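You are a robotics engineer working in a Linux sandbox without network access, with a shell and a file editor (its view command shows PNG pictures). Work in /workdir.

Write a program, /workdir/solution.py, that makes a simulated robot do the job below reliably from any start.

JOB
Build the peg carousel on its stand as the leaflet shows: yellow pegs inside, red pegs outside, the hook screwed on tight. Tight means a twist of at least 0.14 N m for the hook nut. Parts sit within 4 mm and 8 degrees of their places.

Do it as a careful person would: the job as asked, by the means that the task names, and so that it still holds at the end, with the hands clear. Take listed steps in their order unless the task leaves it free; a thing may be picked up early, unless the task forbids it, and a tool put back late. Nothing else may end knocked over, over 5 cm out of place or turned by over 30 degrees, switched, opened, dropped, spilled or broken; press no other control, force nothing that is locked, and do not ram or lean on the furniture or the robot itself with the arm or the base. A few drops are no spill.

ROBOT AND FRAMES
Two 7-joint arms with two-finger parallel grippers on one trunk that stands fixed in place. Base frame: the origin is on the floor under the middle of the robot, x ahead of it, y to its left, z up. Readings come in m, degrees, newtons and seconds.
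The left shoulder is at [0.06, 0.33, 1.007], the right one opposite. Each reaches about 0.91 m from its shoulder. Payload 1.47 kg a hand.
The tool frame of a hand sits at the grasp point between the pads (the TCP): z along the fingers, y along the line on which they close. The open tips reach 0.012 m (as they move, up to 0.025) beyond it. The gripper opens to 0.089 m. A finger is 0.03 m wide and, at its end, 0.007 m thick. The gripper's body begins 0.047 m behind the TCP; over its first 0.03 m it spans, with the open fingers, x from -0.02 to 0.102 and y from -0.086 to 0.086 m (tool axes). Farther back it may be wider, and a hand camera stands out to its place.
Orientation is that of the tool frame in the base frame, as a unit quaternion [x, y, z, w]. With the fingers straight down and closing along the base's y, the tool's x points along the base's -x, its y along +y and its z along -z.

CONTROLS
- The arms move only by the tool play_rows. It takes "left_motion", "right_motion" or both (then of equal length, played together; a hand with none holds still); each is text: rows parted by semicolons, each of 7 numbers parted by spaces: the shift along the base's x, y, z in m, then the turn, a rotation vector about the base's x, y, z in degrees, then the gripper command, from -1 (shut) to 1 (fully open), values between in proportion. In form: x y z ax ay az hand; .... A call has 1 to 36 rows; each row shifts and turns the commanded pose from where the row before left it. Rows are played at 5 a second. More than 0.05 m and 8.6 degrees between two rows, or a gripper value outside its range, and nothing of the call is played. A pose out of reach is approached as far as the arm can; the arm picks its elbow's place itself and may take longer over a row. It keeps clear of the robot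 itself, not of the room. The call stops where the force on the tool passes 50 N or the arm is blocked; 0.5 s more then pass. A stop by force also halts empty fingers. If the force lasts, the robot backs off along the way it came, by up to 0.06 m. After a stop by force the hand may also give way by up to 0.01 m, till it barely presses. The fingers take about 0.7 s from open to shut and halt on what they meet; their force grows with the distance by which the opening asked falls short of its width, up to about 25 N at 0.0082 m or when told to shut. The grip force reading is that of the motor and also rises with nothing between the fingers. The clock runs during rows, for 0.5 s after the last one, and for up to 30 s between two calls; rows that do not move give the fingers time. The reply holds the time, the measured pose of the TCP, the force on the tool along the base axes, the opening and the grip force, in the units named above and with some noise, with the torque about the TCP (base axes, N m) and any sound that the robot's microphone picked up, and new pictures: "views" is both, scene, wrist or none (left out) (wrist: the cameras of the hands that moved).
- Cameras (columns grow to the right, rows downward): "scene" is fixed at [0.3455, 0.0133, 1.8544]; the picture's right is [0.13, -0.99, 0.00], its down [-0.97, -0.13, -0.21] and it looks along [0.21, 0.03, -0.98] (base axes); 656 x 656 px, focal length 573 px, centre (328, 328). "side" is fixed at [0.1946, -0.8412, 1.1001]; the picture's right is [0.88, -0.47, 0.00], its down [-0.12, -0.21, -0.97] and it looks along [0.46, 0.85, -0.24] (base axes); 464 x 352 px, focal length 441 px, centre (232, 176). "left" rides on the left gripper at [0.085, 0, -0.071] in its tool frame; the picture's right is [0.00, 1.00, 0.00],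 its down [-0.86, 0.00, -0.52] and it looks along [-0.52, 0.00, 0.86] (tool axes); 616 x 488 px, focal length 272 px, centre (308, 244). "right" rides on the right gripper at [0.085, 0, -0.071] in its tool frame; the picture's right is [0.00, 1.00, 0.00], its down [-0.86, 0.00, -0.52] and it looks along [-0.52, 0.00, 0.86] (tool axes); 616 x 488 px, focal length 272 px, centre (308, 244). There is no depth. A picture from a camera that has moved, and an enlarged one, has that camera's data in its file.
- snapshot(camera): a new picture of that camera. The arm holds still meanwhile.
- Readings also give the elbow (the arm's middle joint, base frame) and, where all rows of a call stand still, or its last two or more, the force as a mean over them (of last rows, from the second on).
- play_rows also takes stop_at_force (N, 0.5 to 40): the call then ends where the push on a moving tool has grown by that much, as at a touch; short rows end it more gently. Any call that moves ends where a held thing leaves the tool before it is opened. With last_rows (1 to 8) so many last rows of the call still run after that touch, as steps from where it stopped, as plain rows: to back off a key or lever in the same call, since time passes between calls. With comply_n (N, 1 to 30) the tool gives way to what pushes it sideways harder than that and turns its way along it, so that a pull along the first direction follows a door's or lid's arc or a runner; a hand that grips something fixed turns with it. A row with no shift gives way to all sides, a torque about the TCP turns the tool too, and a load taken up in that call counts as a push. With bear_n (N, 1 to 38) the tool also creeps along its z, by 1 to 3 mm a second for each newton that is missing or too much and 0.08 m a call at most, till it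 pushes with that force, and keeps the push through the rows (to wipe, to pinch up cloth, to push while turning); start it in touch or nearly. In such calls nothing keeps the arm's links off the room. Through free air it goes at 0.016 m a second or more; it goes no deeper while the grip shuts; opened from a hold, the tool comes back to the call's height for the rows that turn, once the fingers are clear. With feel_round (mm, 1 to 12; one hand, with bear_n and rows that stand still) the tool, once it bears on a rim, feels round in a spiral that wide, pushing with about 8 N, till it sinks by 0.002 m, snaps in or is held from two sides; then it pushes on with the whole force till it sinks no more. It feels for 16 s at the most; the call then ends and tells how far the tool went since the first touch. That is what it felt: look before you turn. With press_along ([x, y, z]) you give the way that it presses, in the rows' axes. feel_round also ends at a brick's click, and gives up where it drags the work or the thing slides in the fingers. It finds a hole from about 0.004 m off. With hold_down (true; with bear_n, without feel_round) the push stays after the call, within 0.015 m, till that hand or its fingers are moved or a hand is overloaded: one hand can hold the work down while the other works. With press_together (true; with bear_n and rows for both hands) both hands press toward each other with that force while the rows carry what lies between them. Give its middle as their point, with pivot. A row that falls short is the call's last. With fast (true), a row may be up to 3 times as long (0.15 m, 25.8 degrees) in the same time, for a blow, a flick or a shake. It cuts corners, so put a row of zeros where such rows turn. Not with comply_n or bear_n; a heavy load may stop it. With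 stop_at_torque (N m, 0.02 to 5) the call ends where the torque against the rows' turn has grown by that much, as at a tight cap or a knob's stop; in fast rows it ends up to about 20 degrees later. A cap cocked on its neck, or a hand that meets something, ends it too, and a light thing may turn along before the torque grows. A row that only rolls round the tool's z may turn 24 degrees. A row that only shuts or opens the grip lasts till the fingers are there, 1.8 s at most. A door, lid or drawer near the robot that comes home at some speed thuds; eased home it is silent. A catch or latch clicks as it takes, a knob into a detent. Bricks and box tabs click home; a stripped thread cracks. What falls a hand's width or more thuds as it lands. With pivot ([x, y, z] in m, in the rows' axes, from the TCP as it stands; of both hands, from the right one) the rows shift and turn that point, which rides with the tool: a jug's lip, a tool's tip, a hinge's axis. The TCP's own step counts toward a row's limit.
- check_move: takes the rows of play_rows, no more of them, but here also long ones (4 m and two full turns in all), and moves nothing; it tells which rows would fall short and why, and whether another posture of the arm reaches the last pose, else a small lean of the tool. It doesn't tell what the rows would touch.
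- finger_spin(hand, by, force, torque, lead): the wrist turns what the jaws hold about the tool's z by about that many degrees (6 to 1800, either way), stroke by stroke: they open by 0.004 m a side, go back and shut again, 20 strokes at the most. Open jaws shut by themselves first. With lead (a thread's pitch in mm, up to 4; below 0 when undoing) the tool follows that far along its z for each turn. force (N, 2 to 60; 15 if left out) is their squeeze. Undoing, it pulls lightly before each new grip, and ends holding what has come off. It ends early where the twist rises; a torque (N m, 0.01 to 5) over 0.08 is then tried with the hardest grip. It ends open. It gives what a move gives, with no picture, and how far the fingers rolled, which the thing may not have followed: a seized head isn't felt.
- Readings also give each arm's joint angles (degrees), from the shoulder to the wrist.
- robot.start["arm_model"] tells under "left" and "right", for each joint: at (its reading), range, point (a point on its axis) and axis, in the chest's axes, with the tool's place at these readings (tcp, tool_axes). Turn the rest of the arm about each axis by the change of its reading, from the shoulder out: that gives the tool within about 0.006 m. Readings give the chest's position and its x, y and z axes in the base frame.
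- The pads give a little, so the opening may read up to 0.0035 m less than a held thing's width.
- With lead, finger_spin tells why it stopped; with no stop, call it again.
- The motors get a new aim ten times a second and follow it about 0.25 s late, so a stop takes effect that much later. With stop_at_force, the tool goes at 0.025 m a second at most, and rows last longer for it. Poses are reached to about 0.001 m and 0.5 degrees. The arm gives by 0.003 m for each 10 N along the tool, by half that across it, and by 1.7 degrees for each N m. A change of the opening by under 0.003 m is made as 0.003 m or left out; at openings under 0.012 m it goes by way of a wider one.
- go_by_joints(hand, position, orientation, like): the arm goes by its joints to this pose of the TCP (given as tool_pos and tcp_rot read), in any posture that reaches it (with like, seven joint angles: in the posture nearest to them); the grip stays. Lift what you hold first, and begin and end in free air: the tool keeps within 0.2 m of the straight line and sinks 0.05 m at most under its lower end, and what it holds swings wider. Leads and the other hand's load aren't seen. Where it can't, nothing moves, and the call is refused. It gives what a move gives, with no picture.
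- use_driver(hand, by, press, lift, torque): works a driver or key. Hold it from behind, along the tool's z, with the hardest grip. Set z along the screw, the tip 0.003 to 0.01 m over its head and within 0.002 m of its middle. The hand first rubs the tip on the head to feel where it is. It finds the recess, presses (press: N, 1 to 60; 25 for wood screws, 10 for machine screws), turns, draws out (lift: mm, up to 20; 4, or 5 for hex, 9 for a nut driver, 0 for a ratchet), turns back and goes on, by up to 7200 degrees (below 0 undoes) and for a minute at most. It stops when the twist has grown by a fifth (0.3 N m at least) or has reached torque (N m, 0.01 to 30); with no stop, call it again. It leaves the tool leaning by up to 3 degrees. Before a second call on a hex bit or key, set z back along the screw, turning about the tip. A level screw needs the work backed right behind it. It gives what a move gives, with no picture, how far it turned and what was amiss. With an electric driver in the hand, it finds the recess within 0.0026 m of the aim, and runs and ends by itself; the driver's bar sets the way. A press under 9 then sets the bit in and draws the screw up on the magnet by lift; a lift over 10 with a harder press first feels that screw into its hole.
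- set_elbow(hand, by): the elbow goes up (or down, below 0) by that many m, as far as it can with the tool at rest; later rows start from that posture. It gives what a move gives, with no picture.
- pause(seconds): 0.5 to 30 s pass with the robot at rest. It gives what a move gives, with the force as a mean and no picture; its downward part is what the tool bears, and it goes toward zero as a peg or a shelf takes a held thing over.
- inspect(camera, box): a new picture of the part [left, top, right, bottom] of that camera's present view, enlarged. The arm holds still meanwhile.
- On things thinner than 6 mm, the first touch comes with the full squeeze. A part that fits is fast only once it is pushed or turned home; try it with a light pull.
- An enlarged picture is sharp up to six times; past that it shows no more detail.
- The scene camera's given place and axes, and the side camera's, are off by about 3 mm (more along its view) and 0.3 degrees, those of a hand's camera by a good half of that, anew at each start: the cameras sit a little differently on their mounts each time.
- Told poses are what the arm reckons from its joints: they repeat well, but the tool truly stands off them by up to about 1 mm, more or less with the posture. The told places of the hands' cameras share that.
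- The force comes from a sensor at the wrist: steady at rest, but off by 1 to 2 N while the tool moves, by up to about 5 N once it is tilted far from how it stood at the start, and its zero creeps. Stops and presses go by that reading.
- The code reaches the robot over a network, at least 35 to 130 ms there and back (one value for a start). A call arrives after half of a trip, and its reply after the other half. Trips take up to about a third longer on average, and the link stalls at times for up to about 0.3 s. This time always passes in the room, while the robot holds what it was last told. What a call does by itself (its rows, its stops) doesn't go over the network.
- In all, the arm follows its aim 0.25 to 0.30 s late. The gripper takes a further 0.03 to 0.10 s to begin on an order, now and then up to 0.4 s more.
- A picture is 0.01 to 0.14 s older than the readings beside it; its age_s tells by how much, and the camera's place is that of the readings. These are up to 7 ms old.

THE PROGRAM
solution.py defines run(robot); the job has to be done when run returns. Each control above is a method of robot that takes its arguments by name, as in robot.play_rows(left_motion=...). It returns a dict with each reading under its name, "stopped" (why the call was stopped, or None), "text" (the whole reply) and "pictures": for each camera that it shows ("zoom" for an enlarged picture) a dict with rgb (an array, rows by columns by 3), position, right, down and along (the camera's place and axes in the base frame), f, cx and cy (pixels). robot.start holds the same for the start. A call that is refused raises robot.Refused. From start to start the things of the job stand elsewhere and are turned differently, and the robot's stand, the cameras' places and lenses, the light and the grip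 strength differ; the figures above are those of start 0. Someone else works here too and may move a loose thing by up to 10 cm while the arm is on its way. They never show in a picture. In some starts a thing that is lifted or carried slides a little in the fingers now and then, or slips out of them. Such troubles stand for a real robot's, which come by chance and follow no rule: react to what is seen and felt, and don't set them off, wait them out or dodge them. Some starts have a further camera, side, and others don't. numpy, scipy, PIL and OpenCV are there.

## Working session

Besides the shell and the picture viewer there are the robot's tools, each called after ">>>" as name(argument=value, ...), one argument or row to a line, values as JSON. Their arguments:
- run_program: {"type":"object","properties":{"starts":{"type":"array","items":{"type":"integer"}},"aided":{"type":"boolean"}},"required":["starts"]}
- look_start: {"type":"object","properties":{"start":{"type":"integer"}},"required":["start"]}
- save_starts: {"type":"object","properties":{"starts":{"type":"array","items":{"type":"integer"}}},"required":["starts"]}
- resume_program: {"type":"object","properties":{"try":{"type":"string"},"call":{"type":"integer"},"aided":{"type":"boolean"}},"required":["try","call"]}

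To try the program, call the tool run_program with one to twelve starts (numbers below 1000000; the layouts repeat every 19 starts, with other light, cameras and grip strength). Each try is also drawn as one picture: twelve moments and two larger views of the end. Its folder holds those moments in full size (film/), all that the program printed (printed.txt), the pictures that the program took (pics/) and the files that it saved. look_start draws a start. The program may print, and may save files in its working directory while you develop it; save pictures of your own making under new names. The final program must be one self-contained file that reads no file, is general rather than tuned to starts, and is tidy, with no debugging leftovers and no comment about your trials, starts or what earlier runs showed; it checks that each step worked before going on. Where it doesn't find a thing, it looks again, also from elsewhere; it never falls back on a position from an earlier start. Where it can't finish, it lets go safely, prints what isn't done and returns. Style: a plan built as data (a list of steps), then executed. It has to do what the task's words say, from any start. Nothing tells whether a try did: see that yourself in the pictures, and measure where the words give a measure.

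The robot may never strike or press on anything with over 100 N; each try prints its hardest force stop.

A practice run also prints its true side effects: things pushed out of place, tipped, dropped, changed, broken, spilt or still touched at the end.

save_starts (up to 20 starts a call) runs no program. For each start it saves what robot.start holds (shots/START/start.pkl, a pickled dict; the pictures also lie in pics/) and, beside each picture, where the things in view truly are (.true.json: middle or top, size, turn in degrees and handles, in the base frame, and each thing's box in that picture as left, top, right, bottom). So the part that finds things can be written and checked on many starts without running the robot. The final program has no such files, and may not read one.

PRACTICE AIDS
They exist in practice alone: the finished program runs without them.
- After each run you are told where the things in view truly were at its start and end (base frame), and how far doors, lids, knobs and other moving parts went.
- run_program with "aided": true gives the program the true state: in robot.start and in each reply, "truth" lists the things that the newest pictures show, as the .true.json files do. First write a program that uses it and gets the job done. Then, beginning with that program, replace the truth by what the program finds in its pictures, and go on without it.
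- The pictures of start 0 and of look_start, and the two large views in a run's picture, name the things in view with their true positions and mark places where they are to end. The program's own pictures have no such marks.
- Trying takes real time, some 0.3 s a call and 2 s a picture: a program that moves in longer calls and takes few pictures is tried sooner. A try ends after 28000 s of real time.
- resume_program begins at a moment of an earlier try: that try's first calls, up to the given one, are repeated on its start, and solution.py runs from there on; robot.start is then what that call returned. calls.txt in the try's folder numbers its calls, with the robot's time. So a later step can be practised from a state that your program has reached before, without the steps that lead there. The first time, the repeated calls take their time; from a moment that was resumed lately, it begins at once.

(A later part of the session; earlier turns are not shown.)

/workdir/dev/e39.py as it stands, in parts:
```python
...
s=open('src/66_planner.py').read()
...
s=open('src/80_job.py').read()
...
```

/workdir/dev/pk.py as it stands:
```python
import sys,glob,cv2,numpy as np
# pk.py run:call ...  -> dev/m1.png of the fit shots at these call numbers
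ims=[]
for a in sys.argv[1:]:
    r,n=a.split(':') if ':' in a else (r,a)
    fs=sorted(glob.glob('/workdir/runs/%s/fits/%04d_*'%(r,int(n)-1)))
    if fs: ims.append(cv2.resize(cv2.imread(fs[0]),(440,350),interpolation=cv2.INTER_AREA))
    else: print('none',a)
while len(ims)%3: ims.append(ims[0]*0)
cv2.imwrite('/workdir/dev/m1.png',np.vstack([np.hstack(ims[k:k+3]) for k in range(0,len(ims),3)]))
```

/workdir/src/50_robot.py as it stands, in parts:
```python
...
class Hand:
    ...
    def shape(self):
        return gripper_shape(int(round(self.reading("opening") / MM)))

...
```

>>> run_program(
  starts=[37,19,21,22,23,24,25,33],
  aided=true,
)

```text
start 37: the program ran to its end; ended at 1354 s after 735 calls; force stops 0; side effects: none; picture: runs/039_start37/film.png
truly, at the start (base frame, m): carousel arm middle [0.563, 0.375, 0.771], turned 178.0 degrees; hanging peg middle [0.428, -0.35, 0.779], turned -104.0 degrees; hanging peg middle [0.632, -0.41, 0.779], turned -41.0 degrees; carousel arm middle [0.451, 0.359, 0.756], turned -116.0 degrees; hanging peg middle [0.418, -0.168, 0.779], turned -157.0 degrees; hanging peg middle [0.638, -0.232, 0.779], turned -157.0 degrees; carousel arm middle [0.575, 0.302, 0.768], turned 0.0 degrees; hanging peg middle [0.679, -0.378, 0.779], turned 161.0 degrees; hanging peg middle [0.455, 0.015, 0.779], turned 154.0 degrees; carousel arm middle [0.575, 0.258, 0.768], turned 0.0 degrees; hanging peg middle [0.541, -0.429, 0.779], turned -106.0 degrees; hanging peg middle [0.435, -0.298, 0.779], turned 22.0 degrees; carousel arm middle [0.575, 0.214, 0.768], turned 0.0 degrees; hanging peg middle [0.676, -0.086, 0.779], turned 99.0 degrees; hanging peg middle [0.495, -0.221, 0.779], turned 178.0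 degrees; carousel arm middle [0.575, 0.17, 0.768], turned 0.0 degrees
truly, at the end (base frame, m): carousel arm middle [0.518, 0.031, 0.815], turned 147.0 degrees; hanging peg middle [0.585, 0.066, 0.811], turned 86.0 degrees; hanging peg middle [0.588, 0.112, 0.811], turned 83.0 degrees; carousel arm middle [0.647, 0.023, 0.815], turned 26.0 degrees; hanging peg middle [0.648, 0.023, 0.811], turned -151.0 degrees; hanging peg middle [0.47, -0.064, 0.811], turned -151.0 degrees; carousel arm middle [0.513, -0.043, 0.815], turned -154.0 degrees; hanging peg middle [0.643, -0.053, 0.811], turned 145.0 degrees; hanging peg middle [0.477, 0.057, 0.811], turned 142.0 degrees; carousel arm middle [0.642, -0.052, 0.815], turned -34.0 degrees; hanging peg middle [0.575, -0.086, 0.811], turned -90.0 degrees; hanging peg middle [0.571, -0.132, 0.811], turned -94.0 degrees; carousel arm middle [0.585, 0.064, 0.815], turned 86.0 degrees; hanging peg middle [0.512, -0.044, 0.811], turned -157.0 degrees; hanging peg middle [0.69, 0.043, 0.811], turned -153.0 degrees; carousel arm middle [0.575, -0.084, 0.815], turned -94.0 degrees
Setback: the arm slipped out of the fingers.
The carousel is built.
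real 2367 s, cpu 187 s, calls 736

start 19: the program ran to its end; ended at 1486 s after 876 calls; force stops 0; side effects: none; picture: runs/039_start19/film.png
truly, at the start (base frame, m): carousel arm middle [0.788, 0.211, 0.756], turned 65.0 degrees; hanging peg middle [0.485, -0.372, 0.77], turned -31.0 degrees; hanging peg middle [0.663, -0.309, 0.779], turned 42.0 degrees; carousel arm middle [0.531, 0.239, 0.754], turned 161.0 degrees; hanging peg middle [0.718, -0.161, 0.779], turned -52.0 degrees; hanging peg middle [0.737, -0.261, 0.779], turned 159.0 degrees; carousel arm middle [0.712, 0.311, 0.771], turned 6.0 degrees; hanging peg middle [0.62, -0.43, 0.779], turned -54.0 degrees; hanging peg middle [0.523, -0.034, 0.779], turned 48.0 degrees; carousel arm middle [0.675, 0.258, 0.768], turned 0.0 degrees; hanging peg middle [0.58, -0.419, 0.779], turned -84.0 degrees; hanging peg middle [0.542, -0.294, 0.779], turned 74.0 degrees; carousel arm middle [0.613, 0.421, 0.756], turned 172.0 degrees; hanging peg middle [0.732, -0.113, 0.779], turned 92.0 degrees; hanging peg middle [0.744, -0.329, 0.779], turned -150.0 degrees; carousel arm middle [0.626, 0.107, 0.756], turned 12.0 degrees
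truly, at the end (base frame, m): carousel arm middle [0.742, -0.051, 0.815], turned -33.0 degrees; hanging peg middle [0.617, 0.032, 0.811], turned 146.0 degrees; hanging peg middle [0.578, 0.058, 0.811], turned 150.0 degrees; carousel arm middle [0.618, 0.031, 0.815], turned 146.0 degrees; hanging peg middle [0.611, -0.043, 0.811], turned -155.0 degrees; hanging peg middle [0.569, -0.062, 0.811], turned -156.0 degrees; carousel arm middle [0.675, -0.084, 0.815], turned -94.0 degrees; hanging peg middle [0.675, -0.086, 0.811], turned -94.0 degrees; hanging peg middle [0.791, 0.042, 0.811], turned -158.0 degrees; carousel arm middle [0.613, -0.042, 0.815], turned -155.0 degrees; hanging peg middle [0.685, 0.066, 0.811], turned 87.0 degrees; hanging peg middle [0.688, 0.112, 0.811], turned 89.0 degrees; carousel arm middle [0.685, 0.064, 0.815], turned 86.0 degrees; hanging peg middle [0.744, -0.052, 0.811], turned -35.0 degrees; hanging peg middle [0.671, -0.132, 0.811], turned 86.0 degrees; carousel arm middle [0.747, 0.022, 0.815], turned 25.0 degrees
Setback: the fingers have no room at the arm.
Setback: the fingers have no room at the arm.
The carousel is built.
real 2430 s, cpu 166 s, calls 877

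start 21: the program ran to its end; ended at 1575 s after 823 calls; force stops 0; side effects: none; picture: runs/039_start21/film.png
truly, at the start (base frame, m): carousel arm middle [0.739, 0.283, 0.769], turned -154.0 degrees; hanging peg middle [0.745, -0.347, 0.779], turned 26.0 degrees; hanging peg middle [0.506, -0.444, 0.779], turned -111.0 degrees; carousel arm middle [0.563, 0.112, 0.756], turned -101.0 degrees; hanging peg middle [0.52, -0.192, 0.779], turned -72.0 degrees; hanging peg middle [0.631, -0.493, 0.779], turned 27.0 degrees; carousel arm middle [0.675, 0.202, 0.768], turned 0.0 degrees; hanging peg middle [0.659, -0.373, 0.779], turned 104.0 degrees; hanging peg middle [0.552, -0.155, 0.779], turned -132.0 degrees; carousel arm middle [0.675, 0.158, 0.768], turned 0.0 degrees; hanging peg middle [0.587, -0.506, 0.779], turned -92.0 degrees; hanging peg middle [0.507, -0.318, 0.779], turned -57.0 degrees; carousel arm middle [0.587, 0.311, 0.751], turned -103.0 degrees; hanging peg middle [0.548, -0.049, 0.779], turned 67.0 degrees; hanging peg middle [0.519, -0.349, 0.757], turned 176.0 degrees; carousel arm middle [0.659, 0.012, 0.758], turned 145.0 degrees
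truly, at the end (base frame, m): carousel arm middle [0.618, -0.069, 0.815], turned 147.0 degrees; hanging peg middle [0.616, -0.068, 0.811], turned 145.0 degrees; hanging peg middle [0.784, -0.174, 0.811], turned -34.0 degrees; carousel arm middle [0.746, -0.075, 0.815], turned 28.0 degrees; hanging peg middle [0.747, -0.074, 0.811], turned 27.0 degrees; hanging peg middle [0.572, -0.167, 0.811], turned 30.0 degrees; carousel arm middle [0.614, -0.144, 0.815], turned -152.0 degrees; hanging peg middle [0.613, -0.145, 0.811], turned -153.0 degrees; hanging peg middle [0.578, -0.042, 0.811], turned 146.0 degrees; carousel arm middle [0.743, -0.149, 0.815], turned -32.0 degrees; hanging peg middle [0.685, -0.034, 0.811], turned -91.0 degrees; hanging peg middle [0.688, 0.012, 0.811], turned -94.0 degrees; carousel arm middle [0.677, -0.184, 0.815], turned -92.0 degrees; hanging peg middle [0.745, -0.15, 0.811], turned 148.0 degrees; hanging peg middle [0.675, -0.232, 0.811], turned 88.0 degrees; carousel arm middle [0.684, -0.035, 0.815], turned 86.0 degrees
Setback: the fingers were stopped short of the arm.
The carousel is built.
real 2569 s, cpu 177 s, calls 824

start 22: the program ran to its end; ended at 1944 s after 991 calls; force stops 0; side effects: none; picture: runs/039_start22/film.png
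truly, at the start (base frame, m): carousel arm middle [0.68, 0.393, 0.756], turned 99.0 degrees; hanging peg middle [0.468, -0.37, 0.779], turned -113.0 degrees; hanging peg middle [0.563, -0.256, 0.779], turned -177.0 degrees; carousel arm middle [0.571, 0.444, 0.751], turned -85.0 degrees; hanging peg middle [0.458, 0.016, 0.779], turned 37.0 degrees; hanging peg middle [0.636, -0.304, 0.779], turned -155.0 degrees; carousel arm middle [0.465, 0.455, 0.756], turned -176.0 degrees; hanging peg middle [0.509, -0.394, 0.779], turned 155.0 degrees; hanging peg middle [0.63, -0.038, 0.779], turned 179.0 degrees; carousel arm middle [0.634, 0.287, 0.756], turned -92.0 degrees; hanging peg middle [0.409, -0.364, 0.779], turned -5.0 degrees; hanging peg middle [0.548, -0.365, 0.779], turned 19.0 degrees; carousel arm middle [0.45, 0.299, 0.756], turned 52.0 degrees; hanging peg middle [0.54, -0.048, 0.779], turned 96.0 degrees; hanging peg middle [0.627, -0.24, 0.779], turned -118.0 degrees; carousel arm middle [0.584, 0.14, 0.756], turned 3.0 degrees
truly, at the end (base frame, m): carousel arm middle [0.516, 0.077, 0.813], turned 150.0 degrees; hanging peg middle [0.468, -0.37, 0.779], turned -113.0 degrees; hanging peg middle [0.563, -0.256, 0.779], turned -177.0 degrees; carousel arm middle [0.645, 0.077, 0.814], turned 30.0 degrees; hanging peg middle [0.46, 0.2, 0.779], turned 173.0 degrees; hanging peg middle [0.636, -0.304, 0.779], turned -155.0 degrees; carousel arm middle [0.58, 0.114, 0.814], turned 90.0 degrees; hanging peg middle [0.509, -0.394, 0.779], turned 155.0 degrees; hanging peg middle [0.63, -0.038, 0.779], turned 180.0 degrees; carousel arm middle [0.645, 0.003, 0.814], turned -30.0 degrees; hanging peg middle [0.409, -0.364, 0.779], turned -5.0 degrees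; hanging peg middle [0.548, -0.365, 0.779], turned 19.0 degrees; carousel arm middle [0.581, -0.034, 0.814], turned -90.0 degrees; hanging peg middle [0.54, -0.048, 0.779], turned 96.0 degrees; hanging peg middle [0.627, -0.24, 0.779], turned -118.0 degrees; carousel arm middle [0.516, 0.003, 0.814], turned -150.0 degrees
Setback: the hook is not where it was.
Setback: the hook is not in its place.
Setback: the fingers have no room at the hook.
Setback: the fingers were stopped short of the hook.
Setback: the hook is not where it was.
Setback: the fingers were stopped short of the hook.
Setback: the hook is not where it was.
Setback: the fingers were stopped short of the hook.
Setback: the fingers were stopped short of the hook.
Not done: screw the hook tight; see that the carousel sits level; press the yellow pegs into the inner holes; press the red pegs into the outer holes; see that the carousel still sits level; look the carousel over with the hands clear.
real 2704 s, cpu 767 s, calls 992

start 23: the program ran to its end; ended at 1532 s after 816 calls; force stops 0; side effects: none; picture: runs/039_start23/film.png
truly, at the start (base frame, m): carousel arm middle [0.547, 0.351, 0.756], turned -85.0 degrees; hanging peg middle [0.742, -0.281, 0.779], turned -111.0 degrees; hanging peg middle [0.606, -0.211, 0.779], turned -74.0 degrees; carousel arm middle [0.717, 0.463, 0.752], turned 87.0 degrees; hanging peg middle [0.51, 0.091, 0.779], turned 146.0 degrees; hanging peg middle [0.52, -0.342, 0.779], turned 171.0 degrees; carousel arm middle [0.777, 0.293, 0.756], turned 95.0 degrees; hanging peg middle [0.592, -0.386, 0.779], turned 179.0 degrees; hanging peg middle [0.782, -0.059, 0.779], turned 3.0 degrees; carousel arm middle [0.675, 0.308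, 0.768], turned 0.0 degrees; hanging peg middle [0.594, -0.332, 0.779], turned -170.0 degrees; hanging peg middle [0.505, -0.194, 0.779], turned -105.0 degrees; carousel arm middle [0.675, 0.264, 0.768], turned 0.0 degrees; hanging peg middle [0.712, 0.112, 0.779], turned 169.0 degrees; hanging peg middle [0.736, -0.218, 0.779], turned -106.0 degrees; carousel arm middle [0.619, 0.164, 0.756], turned -7.0 degrees
truly, at the end (base frame, m): carousel arm middle [0.676, -0.034, 0.814], turned -93.0 degrees; hanging peg middle [0.613, 0.005, 0.811], turned -151.0 degrees; hanging peg middle [0.79, 0.095, 0.811], turned 26.0 degrees; carousel arm middle [0.685, 0.114, 0.814], turned 87.0 degrees; hanging peg middle [0.685, 0.116, 0.811], turned -92.0 degrees; hanging peg middle [0.571, -0.016, 0.811], turned -151.0 degrees; carousel arm middle [0.618, 0.081, 0.814], turned 147.0 degrees; hanging peg middle [0.617, 0.082, 0.811], turned -32.0 degrees; hanging peg middle [0.687, 0.162, 0.811], turned -91.0 degrees; carousel arm middle [0.743, -0.001, 0.814], turned -33.0 degrees; hanging peg middle [0.676, -0.036, 0.811], turned 88.0 degrees; hanging peg middle [0.783, -0.027, 0.81], turned -33.0 degrees; carousel arm middle [0.614, 0.006, 0.814], turned -153.0 degrees; hanging peg middle [0.744, -0.002, 0.811], turned -33.0 degrees; hanging peg middle [0.578, 0.107, 0.81], turned 147.0 degrees; carousel arm middle [0.747, 0.074, 0.814], turned 27.0 degrees
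Setback: the arm is not in its place.
The carousel is built.
real 2503 s, cpu 163 s, calls 817

start 24: the program ran to its end; ended at 1336 s after 756 calls; force stops 0; side effects: none; picture: runs/039_start24/film.png
truly, at the start (base frame, m): carousel arm middle [0.728, 0.439, 0.767], turned 176.0 degrees; hanging peg middle [0.785, -0.253, 0.779], turned 15.0 degrees; hanging peg middle [0.638, -0.356, 0.779], turned -40.0 degrees; carousel arm middle [0.592, 0.454, 0.751], turned -131.0 degrees; hanging peg middle [0.76, -0.146, 0.779], turned -58.0 degrees; hanging peg middle [0.771, -0.216, 0.779], turned -156.0 degrees; carousel arm middle [0.675, 0.352, 0.768], turned 0.0 degrees; hanging peg middle [0.751, -0.305, 0.779], turned 117.0 degrees; hanging peg middle [0.536, 0.032, 0.779], turned 69.0 degrees; carousel arm middle [0.536, 0.312, 0.756], turned 128.0 degrees; hanging peg middle [0.528, -0.361, 0.779], turned 110.0 degrees; hanging peg middle [0.653, -0.256, 0.78], turned 1.0 degrees; carousel arm middle [0.675, 0.264, 0.768], turned 0.0 degrees; hanging peg middle [0.722, -0.076, 0.779], turned -153.0 degrees; hanging peg middle [0.525, -0.293, 0.779], turned 112.0 degrees; carousel arm middle [0.688, 0.171, 0.756], turned 106.0 degrees
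truly, at the end (base frame, m): carousel arm middle [0.682, 0.114, 0.814], turned 89.0 degrees; hanging peg middle [0.615, 0.08, 0.811], turned -33.0 degrees; hanging peg middle [0.675, -0.083, 0.811], turned -88.0 degrees; carousel arm middle [0.677, -0.035, 0.814], turned -93.0 degrees; hanging peg middle [0.682, 0.116, 0.811], turned 89.0 degrees; hanging peg middle [0.576, 0.104, 0.811], turned 153.0 degrees; carousel arm middle [0.743, 0.0, 0.814], turned -33.0 degrees; hanging peg middle [0.747, 0.075, 0.811], turned -153.0 degrees; hanging peg middle [0.784, -0.026, 0.81], turned 147.0 degrees; carousel arm middle [0.617, 0.079, 0.814], turned 148.0 degrees; hanging peg middle [0.745, -0.001, 0.811], turned 143.0 degrees; hanging peg middle [0.683, 0.162, 0.81], turned -92.0 degrees; carousel arm middle [0.615, 0.005, 0.814], turned -152.0 degrees; hanging peg middle [0.677, -0.037, 0.811], turned -91.0 degrees; hanging peg middle [0.788, 0.097, 0.81], turned -157.0 degrees; carousel arm middle [0.746, 0.075, 0.814], turned 28.0 degrees
The carousel is built.
real 2256 s, cpu 131 s, calls 757

start 25: the program ran to its end; ended at 1515 s after 789 calls; force stops 0; side effects: none; picture: runs/039_start25/film.png
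truly, at the start (base frame, m): carousel arm middle [0.625, 0.34, 0.768], turned 0.0 degrees; hanging peg middle [0.647, -0.46, 0.779], turned -24.0 degrees; hanging peg middle [0.733, -0.345, 0.779], turned 9.0 degrees; carousel arm middle [0.735, 0.209, 0.756], turned 101.0 degrees; hanging peg middle [0.495, -0.102, 0.779], turned -11.0 degrees; hanging peg middle [0.737, -0.302, 0.779], turned -159.0 degrees; carousel arm middle [0.538, 0.229, 0.77], turned -27.0 degrees; hanging peg middle [0.459, -0.345, 0.779], turned 99.0 degrees; hanging peg middle [0.737, -0.213, 0.779], turned 27.0 degrees; carousel arm middle [0.552, 0.285, 0.769], turned 1.0 degrees; hanging peg middle [0.469, -0.297, 0.779], turned 81.0 degrees; hanging peg middle [0.508, -0.47, 0.779], turned -118.0 degrees; carousel arm middle [0.625, 0.164, 0.768], turned 0.0 degrees; hanging peg middle [0.541, -0.213, 0.779], turned -20.0 degrees; hanging peg middle [0.735, -0.41, 0.779], turned -57.0 degrees; carousel arm middle [0.609, 0.075, 0.758], turned 53.0 degrees
truly, at the end (base frame, m): carousel arm middle [0.692, -0.101, 0.815], turned -34.0 degrees; hanging peg middle [0.567, -0.017, 0.811], turned 147.0 degrees; hanging peg middle [0.519, -0.112, 0.811], turned -154.0 degrees; carousel arm middle [0.625, -0.134, 0.815], turned -94.0 degrees; hanging peg middle [0.561, -0.092, 0.811], turned 26.0 degrees; hanging peg middle [0.74, -0.006, 0.811], turned 24.0 degrees; carousel arm middle [0.563, -0.091, 0.815], turned -155.0 degrees; hanging peg middle [0.693, -0.102, 0.811], turned -37.0 degrees; hanging peg middle [0.732, -0.127, 0.811], turned -34.0 degrees; carousel arm middle [0.697, -0.027, 0.815], turned 26.0 degrees; hanging peg middle [0.699, -0.027, 0.811], turned -154.0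 degrees; hanging peg middle [0.622, -0.182, 0.811], turned 88.0 degrees; carousel arm middle [0.568, -0.018, 0.815], turned 146.0 degrees; hanging peg middle [0.635, 0.016, 0.811], turned -95.0 degrees; hanging peg middle [0.529, 0.009, 0.811], turned -33.0 degrees; carousel arm middle [0.635, 0.014, 0.815], turned 86.0 degrees
The carousel is built.
real 2501 s, cpu 175 s, calls 790

start 33: the program ran to its end; ended at 1479 s after 858 calls; force stops 0; side effects: none; picture: runs/039_start33/film.png
truly, at the start (base frame, m): carousel arm middle [0.707, 0.478, 0.751], turned -156.0 degrees; hanging peg middle [0.772, -0.182, 0.779], turned 40.0 degrees; hanging peg middle [0.766, -0.237, 0.779], turned 66.0 degrees; carousel arm middle [0.675, 0.396, 0.768], turned 0.0 degrees; hanging peg middle [0.539, -0.155, 0.779], turned 9.0 degrees; hanging peg middle [0.62, -0.211, 0.774], turned 99.0 degrees; carousel arm middle [0.562, 0.274, 0.756], turned 84.0 degrees; hanging peg middle [0.727, -0.342, 0.779], turned -135.0 degrees; hanging peg middle [0.751, 0.073, 0.779], turned -143.0 degrees; carousel arm middle [0.542, 0.414, 0.756], turned 131.0 degrees; hanging peg middle [0.726, -0.253, 0.779], turned -55.0 degrees; hanging peg middle [0.541, -0.352, 0.779], turned -67.0 degrees; carousel arm middle [0.68, 0.33, 0.771], turned -6.0 degrees; hanging peg middle [0.676, -0.016, 0.779], turned -178.0 degrees; hanging peg middle [0.605, -0.338, 0.779], turned -49.0 degrees; carousel arm middle [0.61, 0.172, 0.756], turned -100.0 degrees
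truly, at the end (base frame, m): carousel arm middle [0.746, 0.073, 0.814], turned 26.0 degrees; hanging peg middle [0.612, 0.006, 0.811], turned 32.0 degrees; hanging peg middle [0.789, 0.095, 0.811], turned 28.0 degrees; carousel arm middle [0.742, 0.0, 0.814], turned -33.0 degrees; hanging peg middle [0.682, 0.116, 0.811], turned -92.0 degrees; hanging peg middle [0.673, -0.082, 0.811], turned 88.0 degrees; carousel arm middle [0.675, -0.034, 0.814], turned -93.0 degrees; hanging peg middle [0.615, 0.081, 0.811], turned 151.0 degrees; hanging peg middle [0.782, -0.027, 0.81], turned 142.0 degrees; carousel arm middle [0.617, 0.08, 0.814], turned 147.0 degrees; hanging peg middle [0.675, -0.036, 0.811], turned 87.0 degrees; hanging peg middle [0.683, 0.162, 0.811], turned -96.0 degrees; carousel arm middle [0.613, 0.007, 0.814], turned -153.0 degrees; hanging peg middle [0.744, -0.001, 0.811], turned -31.0 degrees; hanging peg middle [0.57, -0.015, 0.811], turned -152.0 degrees; carousel arm middle [0.682, 0.114, 0.814], turned 88.0 degrees
The carousel is built.
real 2512 s, cpu 183 s, calls 859
```

```bash
cd /workdir && cat dev/d2.sh; grep -n "SETBACK\|plan\|CK\|hook\|tighten\|free\|park" runs/039_start22/diag.txt | cut -c1-230 | sed -n 1,200p | tail -n 110
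```

```text
#!/bin/bash
# d2.sh run from to  (call numbers): full log between
awk -v a=$2 -v b=$3 '{n=substr($1,2)+0} n>=a&&n<=b' /workdir/runs/$1/diag.txt | grep -v '\] CK \|\]  *far ' | sed 's/np.float64//g; s/np.int64//g; s/array//g; s/stopped in row/row/; s/the force on the tool changed by as much as was asked.*/force/; s/  */ /g; s/^\[\([0-9]*\) [0-9]*\]/\1/' | cut -c1-${4:-170}
3:[19 30] CK 18 bench
7:[77 120] survey arm[67, 79, 86, 86, 92, 96] yellow peg[67, 90, 93, 93, 97, 98] red peg[77, 86, 89, 92, 92, 98] hook[88]
8:[77 120] CK 76 survey
9:[77 120] park arm [0.533 0.137 0.768]
16:[91 167] CK 90 parked True
17:[91 167] plan ('arm', array([0.567, 0.495, 0.759]), array([-85.,   6.,  -0.]), 'l [12, 0, 6] ax1 f1 p0 op14 lean6 c0.2', '->', 30, 'l [12, 0, 6] ax1 f1 p0 op12 lean0 c0.7', []) 2.6s
31:[109 207] CK 108 set in
32:[109 207] plan ('arm', array([0.688, 0.343, 0.768]), array([99., 11., -0.]), 'l [12, 0, 6] ax1 f1 p0 op14 lean11 c0.2', '->', 149, 'l [12, 0, 6] ax1 f1 p0 op12 lean0 c0.7', []) 3.3s
46:[126 233] CK 125 set in
47:[126 233] plan ('arm', array([0.447, 0.203, 0.769]), array([47., 11., -0.]), 'l [12, 0, 6] ax1 f1 p0 op12 lean11 c0.2', '->', -91, 'l [12, 0, 6] ax1 f1 p0 op12 lean0 c0.7', []) 1.3s
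49:[129 238]    refit hook 0.36 132 [ 0.1 -1.9  0.1 -1.7  0.6  1.1]
50:[129 238] SETBACK in recognise : the hook is not where it was
52:[131 247] CK 130 level
54:[131 247] CK 130 bench
56:[155 262] survey arm[86, 86, 89, 92] yellow peg[67, 90, 93, 93, 97, 98] red peg[77, 86, 89, 92, 92, 98] hook[114]
57:[155 262] CK 154 survey
58:[155 262] plan ('arm', array([0.417, 0.259, 0.769]), array([52., 11.,  0.]), 'l [12, 0, 6] ax1 f1 p0 op14 lean11 c0.6', '->', -91, 'l [12, 0, 6] ax1 f1 p0 op12 lean0 c0.7', []) 1.6s
72:[171 301] CK 170 set in
73:[181 306] survey arm[86, 89, 92] yellow peg[67, 90, 93, 93, 97, 98] red peg[77, 86, 89, 92, 92, 98] hook[114]
74:[181 306] CK 180 survey
75:[181 306] plan ('arm', array([0.636, 0.336, 0.768]), array([-92.,  11.,   0.]), 'l [12, 0, 6] ax1 f-1 p0 op9 lean11 c0.5', '->', -30, 'l [12, 0, 6] ax1 f-1 p0 op12 lean0 c3.4', []) 3.5s
90:[205 344] CK 204 set in
91:[205 344] plan ('arm', array([0.515, 0.458, 0.768]), array([-176.,   10.,   -0.]), 'l [12, 0, 6] ax1 f1 p0 op14 lean11 c1.0', '->', 90, 'l [12, 0, 6] ax1 f1 p0 op12 lean0 c1.8', []) 2.7s
105:[221 370] CK 220 set in
106:[221 370] plan ('arm', array([0.445, 0.202, 0.769]), array([48., 11., -0.]), 'l [12, 0, 6] ax1 f1 p0 op8 lean11 c1.6', '->', -151, 'l [12, 0, 6] ax1 f1 p0 op12 lean0 c1.8', []) 1.9s
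108:[224 374]    refit hook 1.02 153 [ 0.2  1.  -0.3  0.  -0.  -0.2]
122:[239 397] CK 238 set in
123:[249 402] survey arm[] yellow peg[67, 90, 93, 93, 97, 98] red peg[77, 86, 89, 92, 92, 98] hook[102]
124:[249 402] CK 248 survey
125:[249 402] plan ('hook', array([0.401, 0.163, 0.775]), array([ 96., -67., 102.]), 'r [15, 15, 6] ax2 f1 p210 op12 lean9 c0.4', '->', 0, 'l [0, 0, 57] ax1 f1 p0 op14 lean0 c0.0', [np.float64(3.3)]) 3.6s
126:[251 415]    refit hook 0.99 144 [ 1.3 -0.9  2.1 -0.2 -1.6 -0.1]
131:[260 436]    refit hook 1.13 93 [ 0.1 -0.8 -0.5 -0.   0.3 -0.6]
133:[266 449] CK 265 passed
145:[285 479] CK 284 set in
146:[285 479] tighten
148:[289 489]    check hook [0.25, 0.25, 0.21, 0.21] 100 beside 1.6 proud -1.4 askew 0.4
150:[291 491]    check hook [0.12, 0.1, 0.21, 0.25] 105 beside 1.0 proud 14.7 askew 0.9
152:[293 494]    check hook [0.14, 0.12, 0.07, 0.11] 136 beside 0.6 proud -0.3 askew 0.7
154:[296 505]    check hook [0.46, 0.35, 0.1, 0.14] 140 beside 5.3 proud 7.6 askew 3.5
155:[296 505] SETBACK in tighten : the hook is not in its place
160:[309 550] CK 308 level
162:[309 550] CK 308 bench
171:[449 797] survey arm[] yellow peg[67, 90, 93, 93, 97, 98] red peg[77, 86, 89, 92, 92, 98] hook[50]
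172:[449 797] CK 448 survey
173:[449 797] plan ('hook', array([0.58 , 0.042, 0.853]), array([-132.,  -10., -164.]), 'r [0, 0, 6] ax0 f1 p150 op14 lean12 c2.3 slide[20.  0.]', '->', 0, 'l [0, 0, 57] ax1 f1 p0 op14 lean0 c3.0', [np.float64(3.5)]) 4.7s
174:[451 832]    refit hook 1.10 76 [ -0.   -1.4   2.9 -15.1 -10.2  -1.8]
175:[451 832] SETBACK in pick : the fingers have no room at the hook
178:[454 843] CK 453 level
180:[454 843] CK 453 bench
181:[464 851] survey arm[] yellow peg[67, 90, 93, 93, 97, 98] red peg[77, 86, 89, 92, 92, 98] hook[110]
182:[464 851] CK 463 survey
183:[464 851] plan ('hook', array([0.581, 0.04 , 0.851]), array([-129.,   -0., -180.]), 'l [0, 0, 6] ax1 f-1 p165 op14 lean15 c2.8 slide[20.  0.]', '->', 0, 'r [0, 0, 57] ax1 f-1 p0 op14 lean0 c3.3', [np.float64(3.9)]) 6.3s
184:[466 865]    refit hook 1.06 82 [ 0.7  0.2  0.7 -0.1 -0.4  0.2]
186:[469 870] SETBACK in close_in : the fingers were stopped short of the hook
189:[472 881] CK 471 level
191:[472 881] CK 471 bench
193:[497 903] survey arm[] yellow peg[67, 90, 93, 93, 97, 98] red peg[77, 86, 89, 92, 92, 98] hook[68]
194:[497 903] CK 496 survey
195:[497 903] plan ('hook', array([0.574, 0.042, 0.854]), array([147.,  39., 175.]), 'l [0, 0, 6] ax1 f-1 p150 op14 lean10 c3.4 slide[10. 17.]', '->', 0, 'r [0, 0, 57] ax1 f1 p0 op9 lean0 c5.3', [np.float64(3.6)]) 4.9s
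196:[499 924]    refit hook 0.22 88 [-0.1  0.5  0.2  0.3 -0.1  0.3]
197:[499 924] SETBACK in recognise : the hook is not where it was
200:[503 938] CK 502 level
202:[503 938] CK 502 bench
211:[643 1192] survey arm[] yellow peg[67, 90, 93, 93, 97, 98] red peg[77, 86, 89, 92, 92, 98] hook[52]
212:[643 1192] CK 642 survey
213:[643 1192] plan ('hook', array([0.58 , 0.041, 0.853]), array([ -88.,  -15., -176.]), 'l [0, 0, 6] ax1 f1 p165 op14 lean4 c2.9 slide[17. 10.]', '->', 0, 'r [0, 0, 57] ax1 f-1 p0 op14 lean0 c4.0', [np.float64(3.9)]) 3.1s
214:[647 1232]    refit hook 1.12 81 [  2.1   0.    2.8  -2.7 -14.1  -4.3]
216:[650 1239] SETBACK in close_in : the fingers were stopped short of the hook
219:[653 1249] CK 652 level
221:[653 1249] CK 652 bench
223:[678 1271] survey arm[] yellow peg[67, 90, 93, 93, 97, 98] red peg[77, 86, 89, 92, 92, 98] hook[62]
224:[678 1271] CK 677 survey
225:[678 1271] plan ('hook', array([0.575, 0.043, 0.854]), array([ 12., -30., 149.]), 'l [0, 0, 6] ax1 f1 p135 op14 lean9 c3.8 slide[20.  0.]', '->', 0, 'r [0, 0, 57] ax1 f-1 p0 op9 lean0 c6.8', [np.float64(3.3)]) 3.3s
226:[680 1289]    refit hook 0.22 117 [ 0.3  0.1  0.2  0.3 -0.1 -0.1]
227:[680 1289] SETBACK in recognise : the hook is not where it was
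230:[683 1299] CK 682 level
232:[683 1299] CK 682 bench
241:[822 1557] survey arm[] yellow peg[67, 90, 93, 93, 97, 98] red peg[77, 86, 89, 92, 92, 98] hook[91]
242:[822 1557] CK 821 survey
243:[822 1557] park yellow peg [0.457 0.018 0.8  ]
250:[835 1611] CK 834 parked True
251:[835 1611] plan ('hook', array([0.58 , 0.039, 0.85 ]), array([-36.,  -1., 180.]), 'l [0, 0, 6] ax1 f1 p165 op14 lean14 c5.3 slide[20.  0.]', '->', 0, 'r [0, 0, 57] ax1 f1 p0 op14 lean0 c4.1', [np.float64(3.9)]) 3.6s
252:[839 1628]    refit hook 1.10 78 [ 0.9  1.  -0.2  0.5 -0.4 -0.3]
254:[842 1634] SETBACK in close_in : the fingers were stopped short of the hook
257:[845 1645] CK 844 level
259:[845 1645] CK 844 bench
268:[985 1895] survey arm[] yellow peg[67, 90, 93, 93, 95, 97] red peg[77, 86, 89, 92, 92, 98] hook[67]
269:[985 1895] CK 984 survey
270:[985 1895] plan ('hook', array([0.58 , 0.038, 0.851]), array([ -15.,    1., -175.]), 'r [0, 0, 6] ax1 f-1 p165 op13 lean15 c4.1 slide[-20.   0.]', '->', 0, 'l [0, 0, 57] ax1 f-1 p0 op14 lean0 c4.2', [np.float64(4.0)]) 3.9s
271:[987 1930]    refit hook 0.80 82 [-0.5 -1.9 -0.1 -0.9  0.7 -0. ]
273:[990 1935] SETBACK in close_in : the fingers were stopped short of the hook
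```

View /workdir/runs/039_start22/film.png

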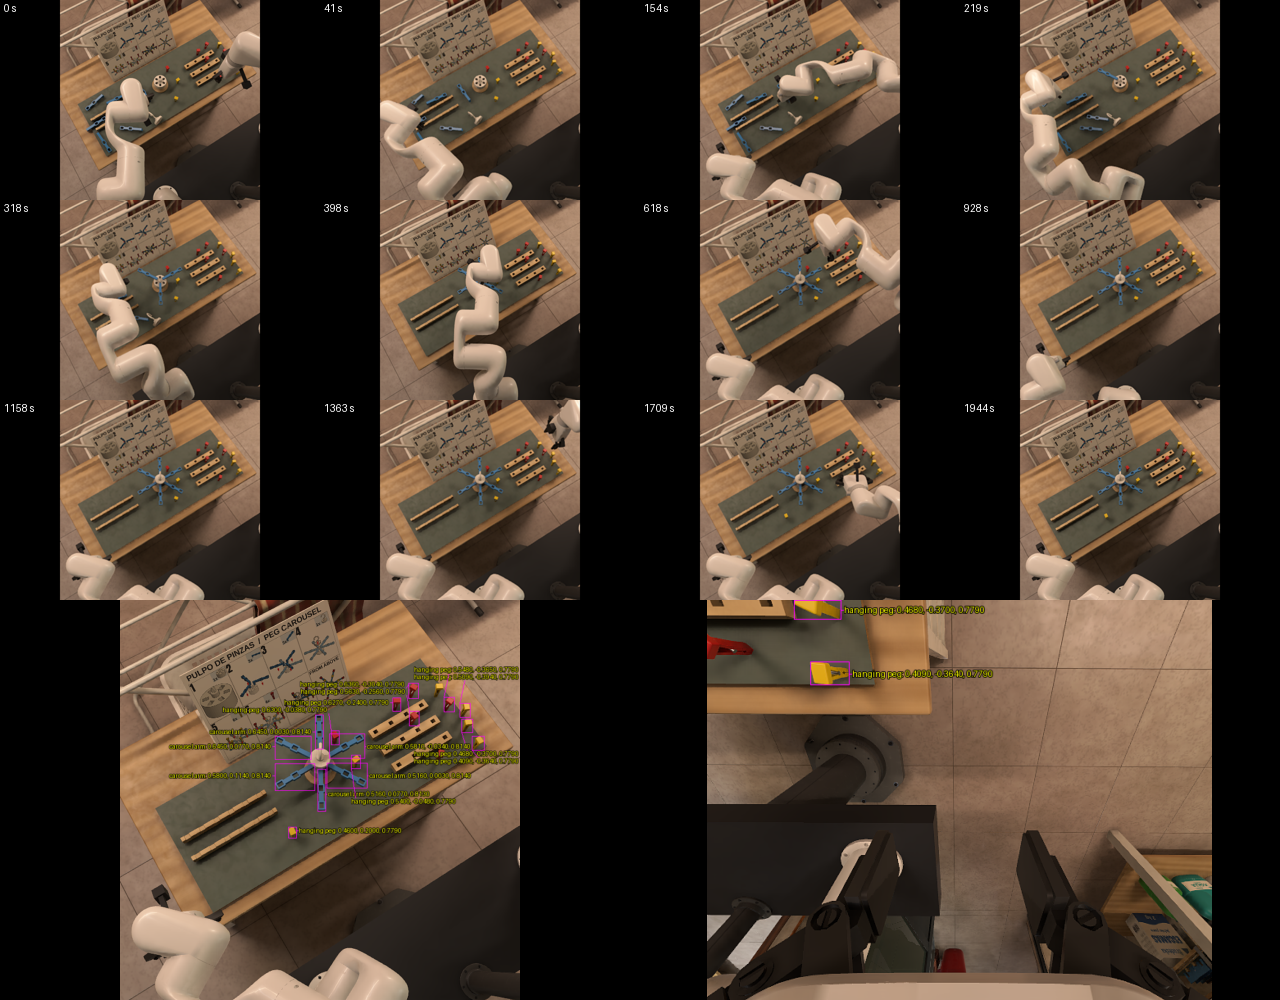

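```bash
cd /workdir && dev/d2.sh 039_start22 249 300 200; python dev/pk.py 039_start22:280 284 289 291 293 296 2>&1 | tail -3; ls runs/039_start22/fits | awk -F_ '$1>=266 && $1<=300'
```

```text
249 survey arm[] yellow peg[67, 90, 93, 93, 97, 98] red peg[77, 86, 89, 92, 92, 98] hook[102]
249 plan ('hook', ([0.401, 0.163, 0.775]), ([ 96., -67., 102.]), 'r [15, 15, 6] ax2 f1 p210 op12 lean9 c0.4', '->', 0, 'l [0, 0, 57] ax1 f1 p0 op14 lean0 c0.0', [(3.3)]) 3.6s
251 refit hook 0.99 144 [ 1.3 -0.9 2.1 -0.2 -1.6 -0.1]
254 seized 11.9 [-0.4 -0.1 0.1] 28.1
255 pass
258 in hand 0.81 [-0.6 0.7 0.2 -1.1 0.7 0.2]
260 refit hook 1.13 93 [ 0.1 -0.8 -0.5 -0. 0.3 -0.6]
263 seized 7.9 [-0.4 0.7 0. ] 28.1
268 in hand 1.13 [ 1. -0.4 -0.1 0.1 -0.6 -0.2]
268 host [0.7] 32 [-0.5 -0.6 -0.8 -0. 0. 0. ]
271 host [0.8] 76 [-0.9 -0.8 -0.4 -0. 0. -0.2]
273 lined up 0.80 [-0.9 -0.8 -0.4 -0. 0. -0.2] left [-0.3 -0.2 17.2 -0.1 -0.1 0.2]
275 stop: row 8 (left hand): force
276 stop: row 3 (left hand): force
277 stop: row 3 (left hand): force
277 lowered, left 8.0 [ 0.3 -0.7 1. ] [-0.07 -0.09 0.01]
282 unlike [25. 21.8 17.7 13.4 11.1] 4522
283 lowered, left -0.0 [-0.2 0.5 3.1] [-0.05 0.02 0.03]
285 tighten
289 host [0.11] 23 [-0.2 -0.2 -0. 0. -0. 0. ]
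289 check hook [0.25, 0.25, 0.21, 0.21] 100 beside 1.6 proud -1.4 askew 0.4
291 host [0.08] 20 [0. 0. 0. 0. 0. 0.]
291 check hook [0.12, 0.1, 0.21, 0.25] 105 beside 1.0 proud 14.7 askew 0.9
293 host [0.22] 18 [ 0.1 -0.1 -0.2 0. 0. 0. ]
293 check hook [0.14, 0.12, 0.07, 0.11] 136 beside 0.6 proud -0.3 askew 0.7
296 host [0.11] 32 [0. 0. 0. 0. 0. 0.]
296 check hook [0.46, 0.35, 0.1, 0.14] 140 beside 5.3 proud 7.6 askew 3.5
296 SETBACK in tighten : the hook is not in its place
297 level
299 star [0.22, 0.22, 0.25, 0.14, 0.15, 0.33, 0.59, 0.28, 0.08] 982 [ -7.9 0.3 3.7 -1.2 -11.5 1.5]
none 039_start22:280
none 284
0267_hand_40.jpg
0272_line_41.jpg
0288_check_42.jpg
0290_check_43.jpg
0292_check_44.jpg
0295_check_45.jpg
0298_star_46.jpg
```

```bash
cd /workdir && cat dev/pk.py; python - <<'E'
import cv2,glob,numpy as np
fs=['0267_hand_40','0272_line_41','0288_check_42','0290_check_43','0292_check_44','0295_check_45']
ims=[cv2.imread('runs/039_start22/fits/%s.jpg'%f) for f in fs]
ims=[cv2.resize(i,(500,int(500*i.shape[0]/i.shape[1]))) for i in ims]
H=max(i.shape[0] for i in ims)
ims=[cv2.copyMakeBorder(i,0,H-i.shape[0],0,0,0) for i in ims]
cv2.imwrite('dev/m1.png',np.vstack([np.hstack(ims[:3]),np.hstack(ims[3:])]))
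E
```

```text
import sys,glob,cv2,numpy as np
# pk.py run:call ...  -> dev/m1.png of the fit shots at these call numbers
ims=[]
for a in sys.argv[1:]:
    r,n=a.split(':') if ':' in a else (r,a)
    fs=sorted(glob.glob('/workdir/runs/%s/fits/%04d_*'%(r,int(n)-1)))
    if fs: ims.append(cv2.resize(cv2.imread(fs[0]),(440,350),interpolation=cv2.INTER_AREA))
    else: print('none',a)
while len(ims)%3: ims.append(ims[0]*0)
cv2.imwrite('/workdir/dev/m1.png',np.vstack([np.hstack(ims[k:k+3]) for k in range(0,len(ims),3)]))
```

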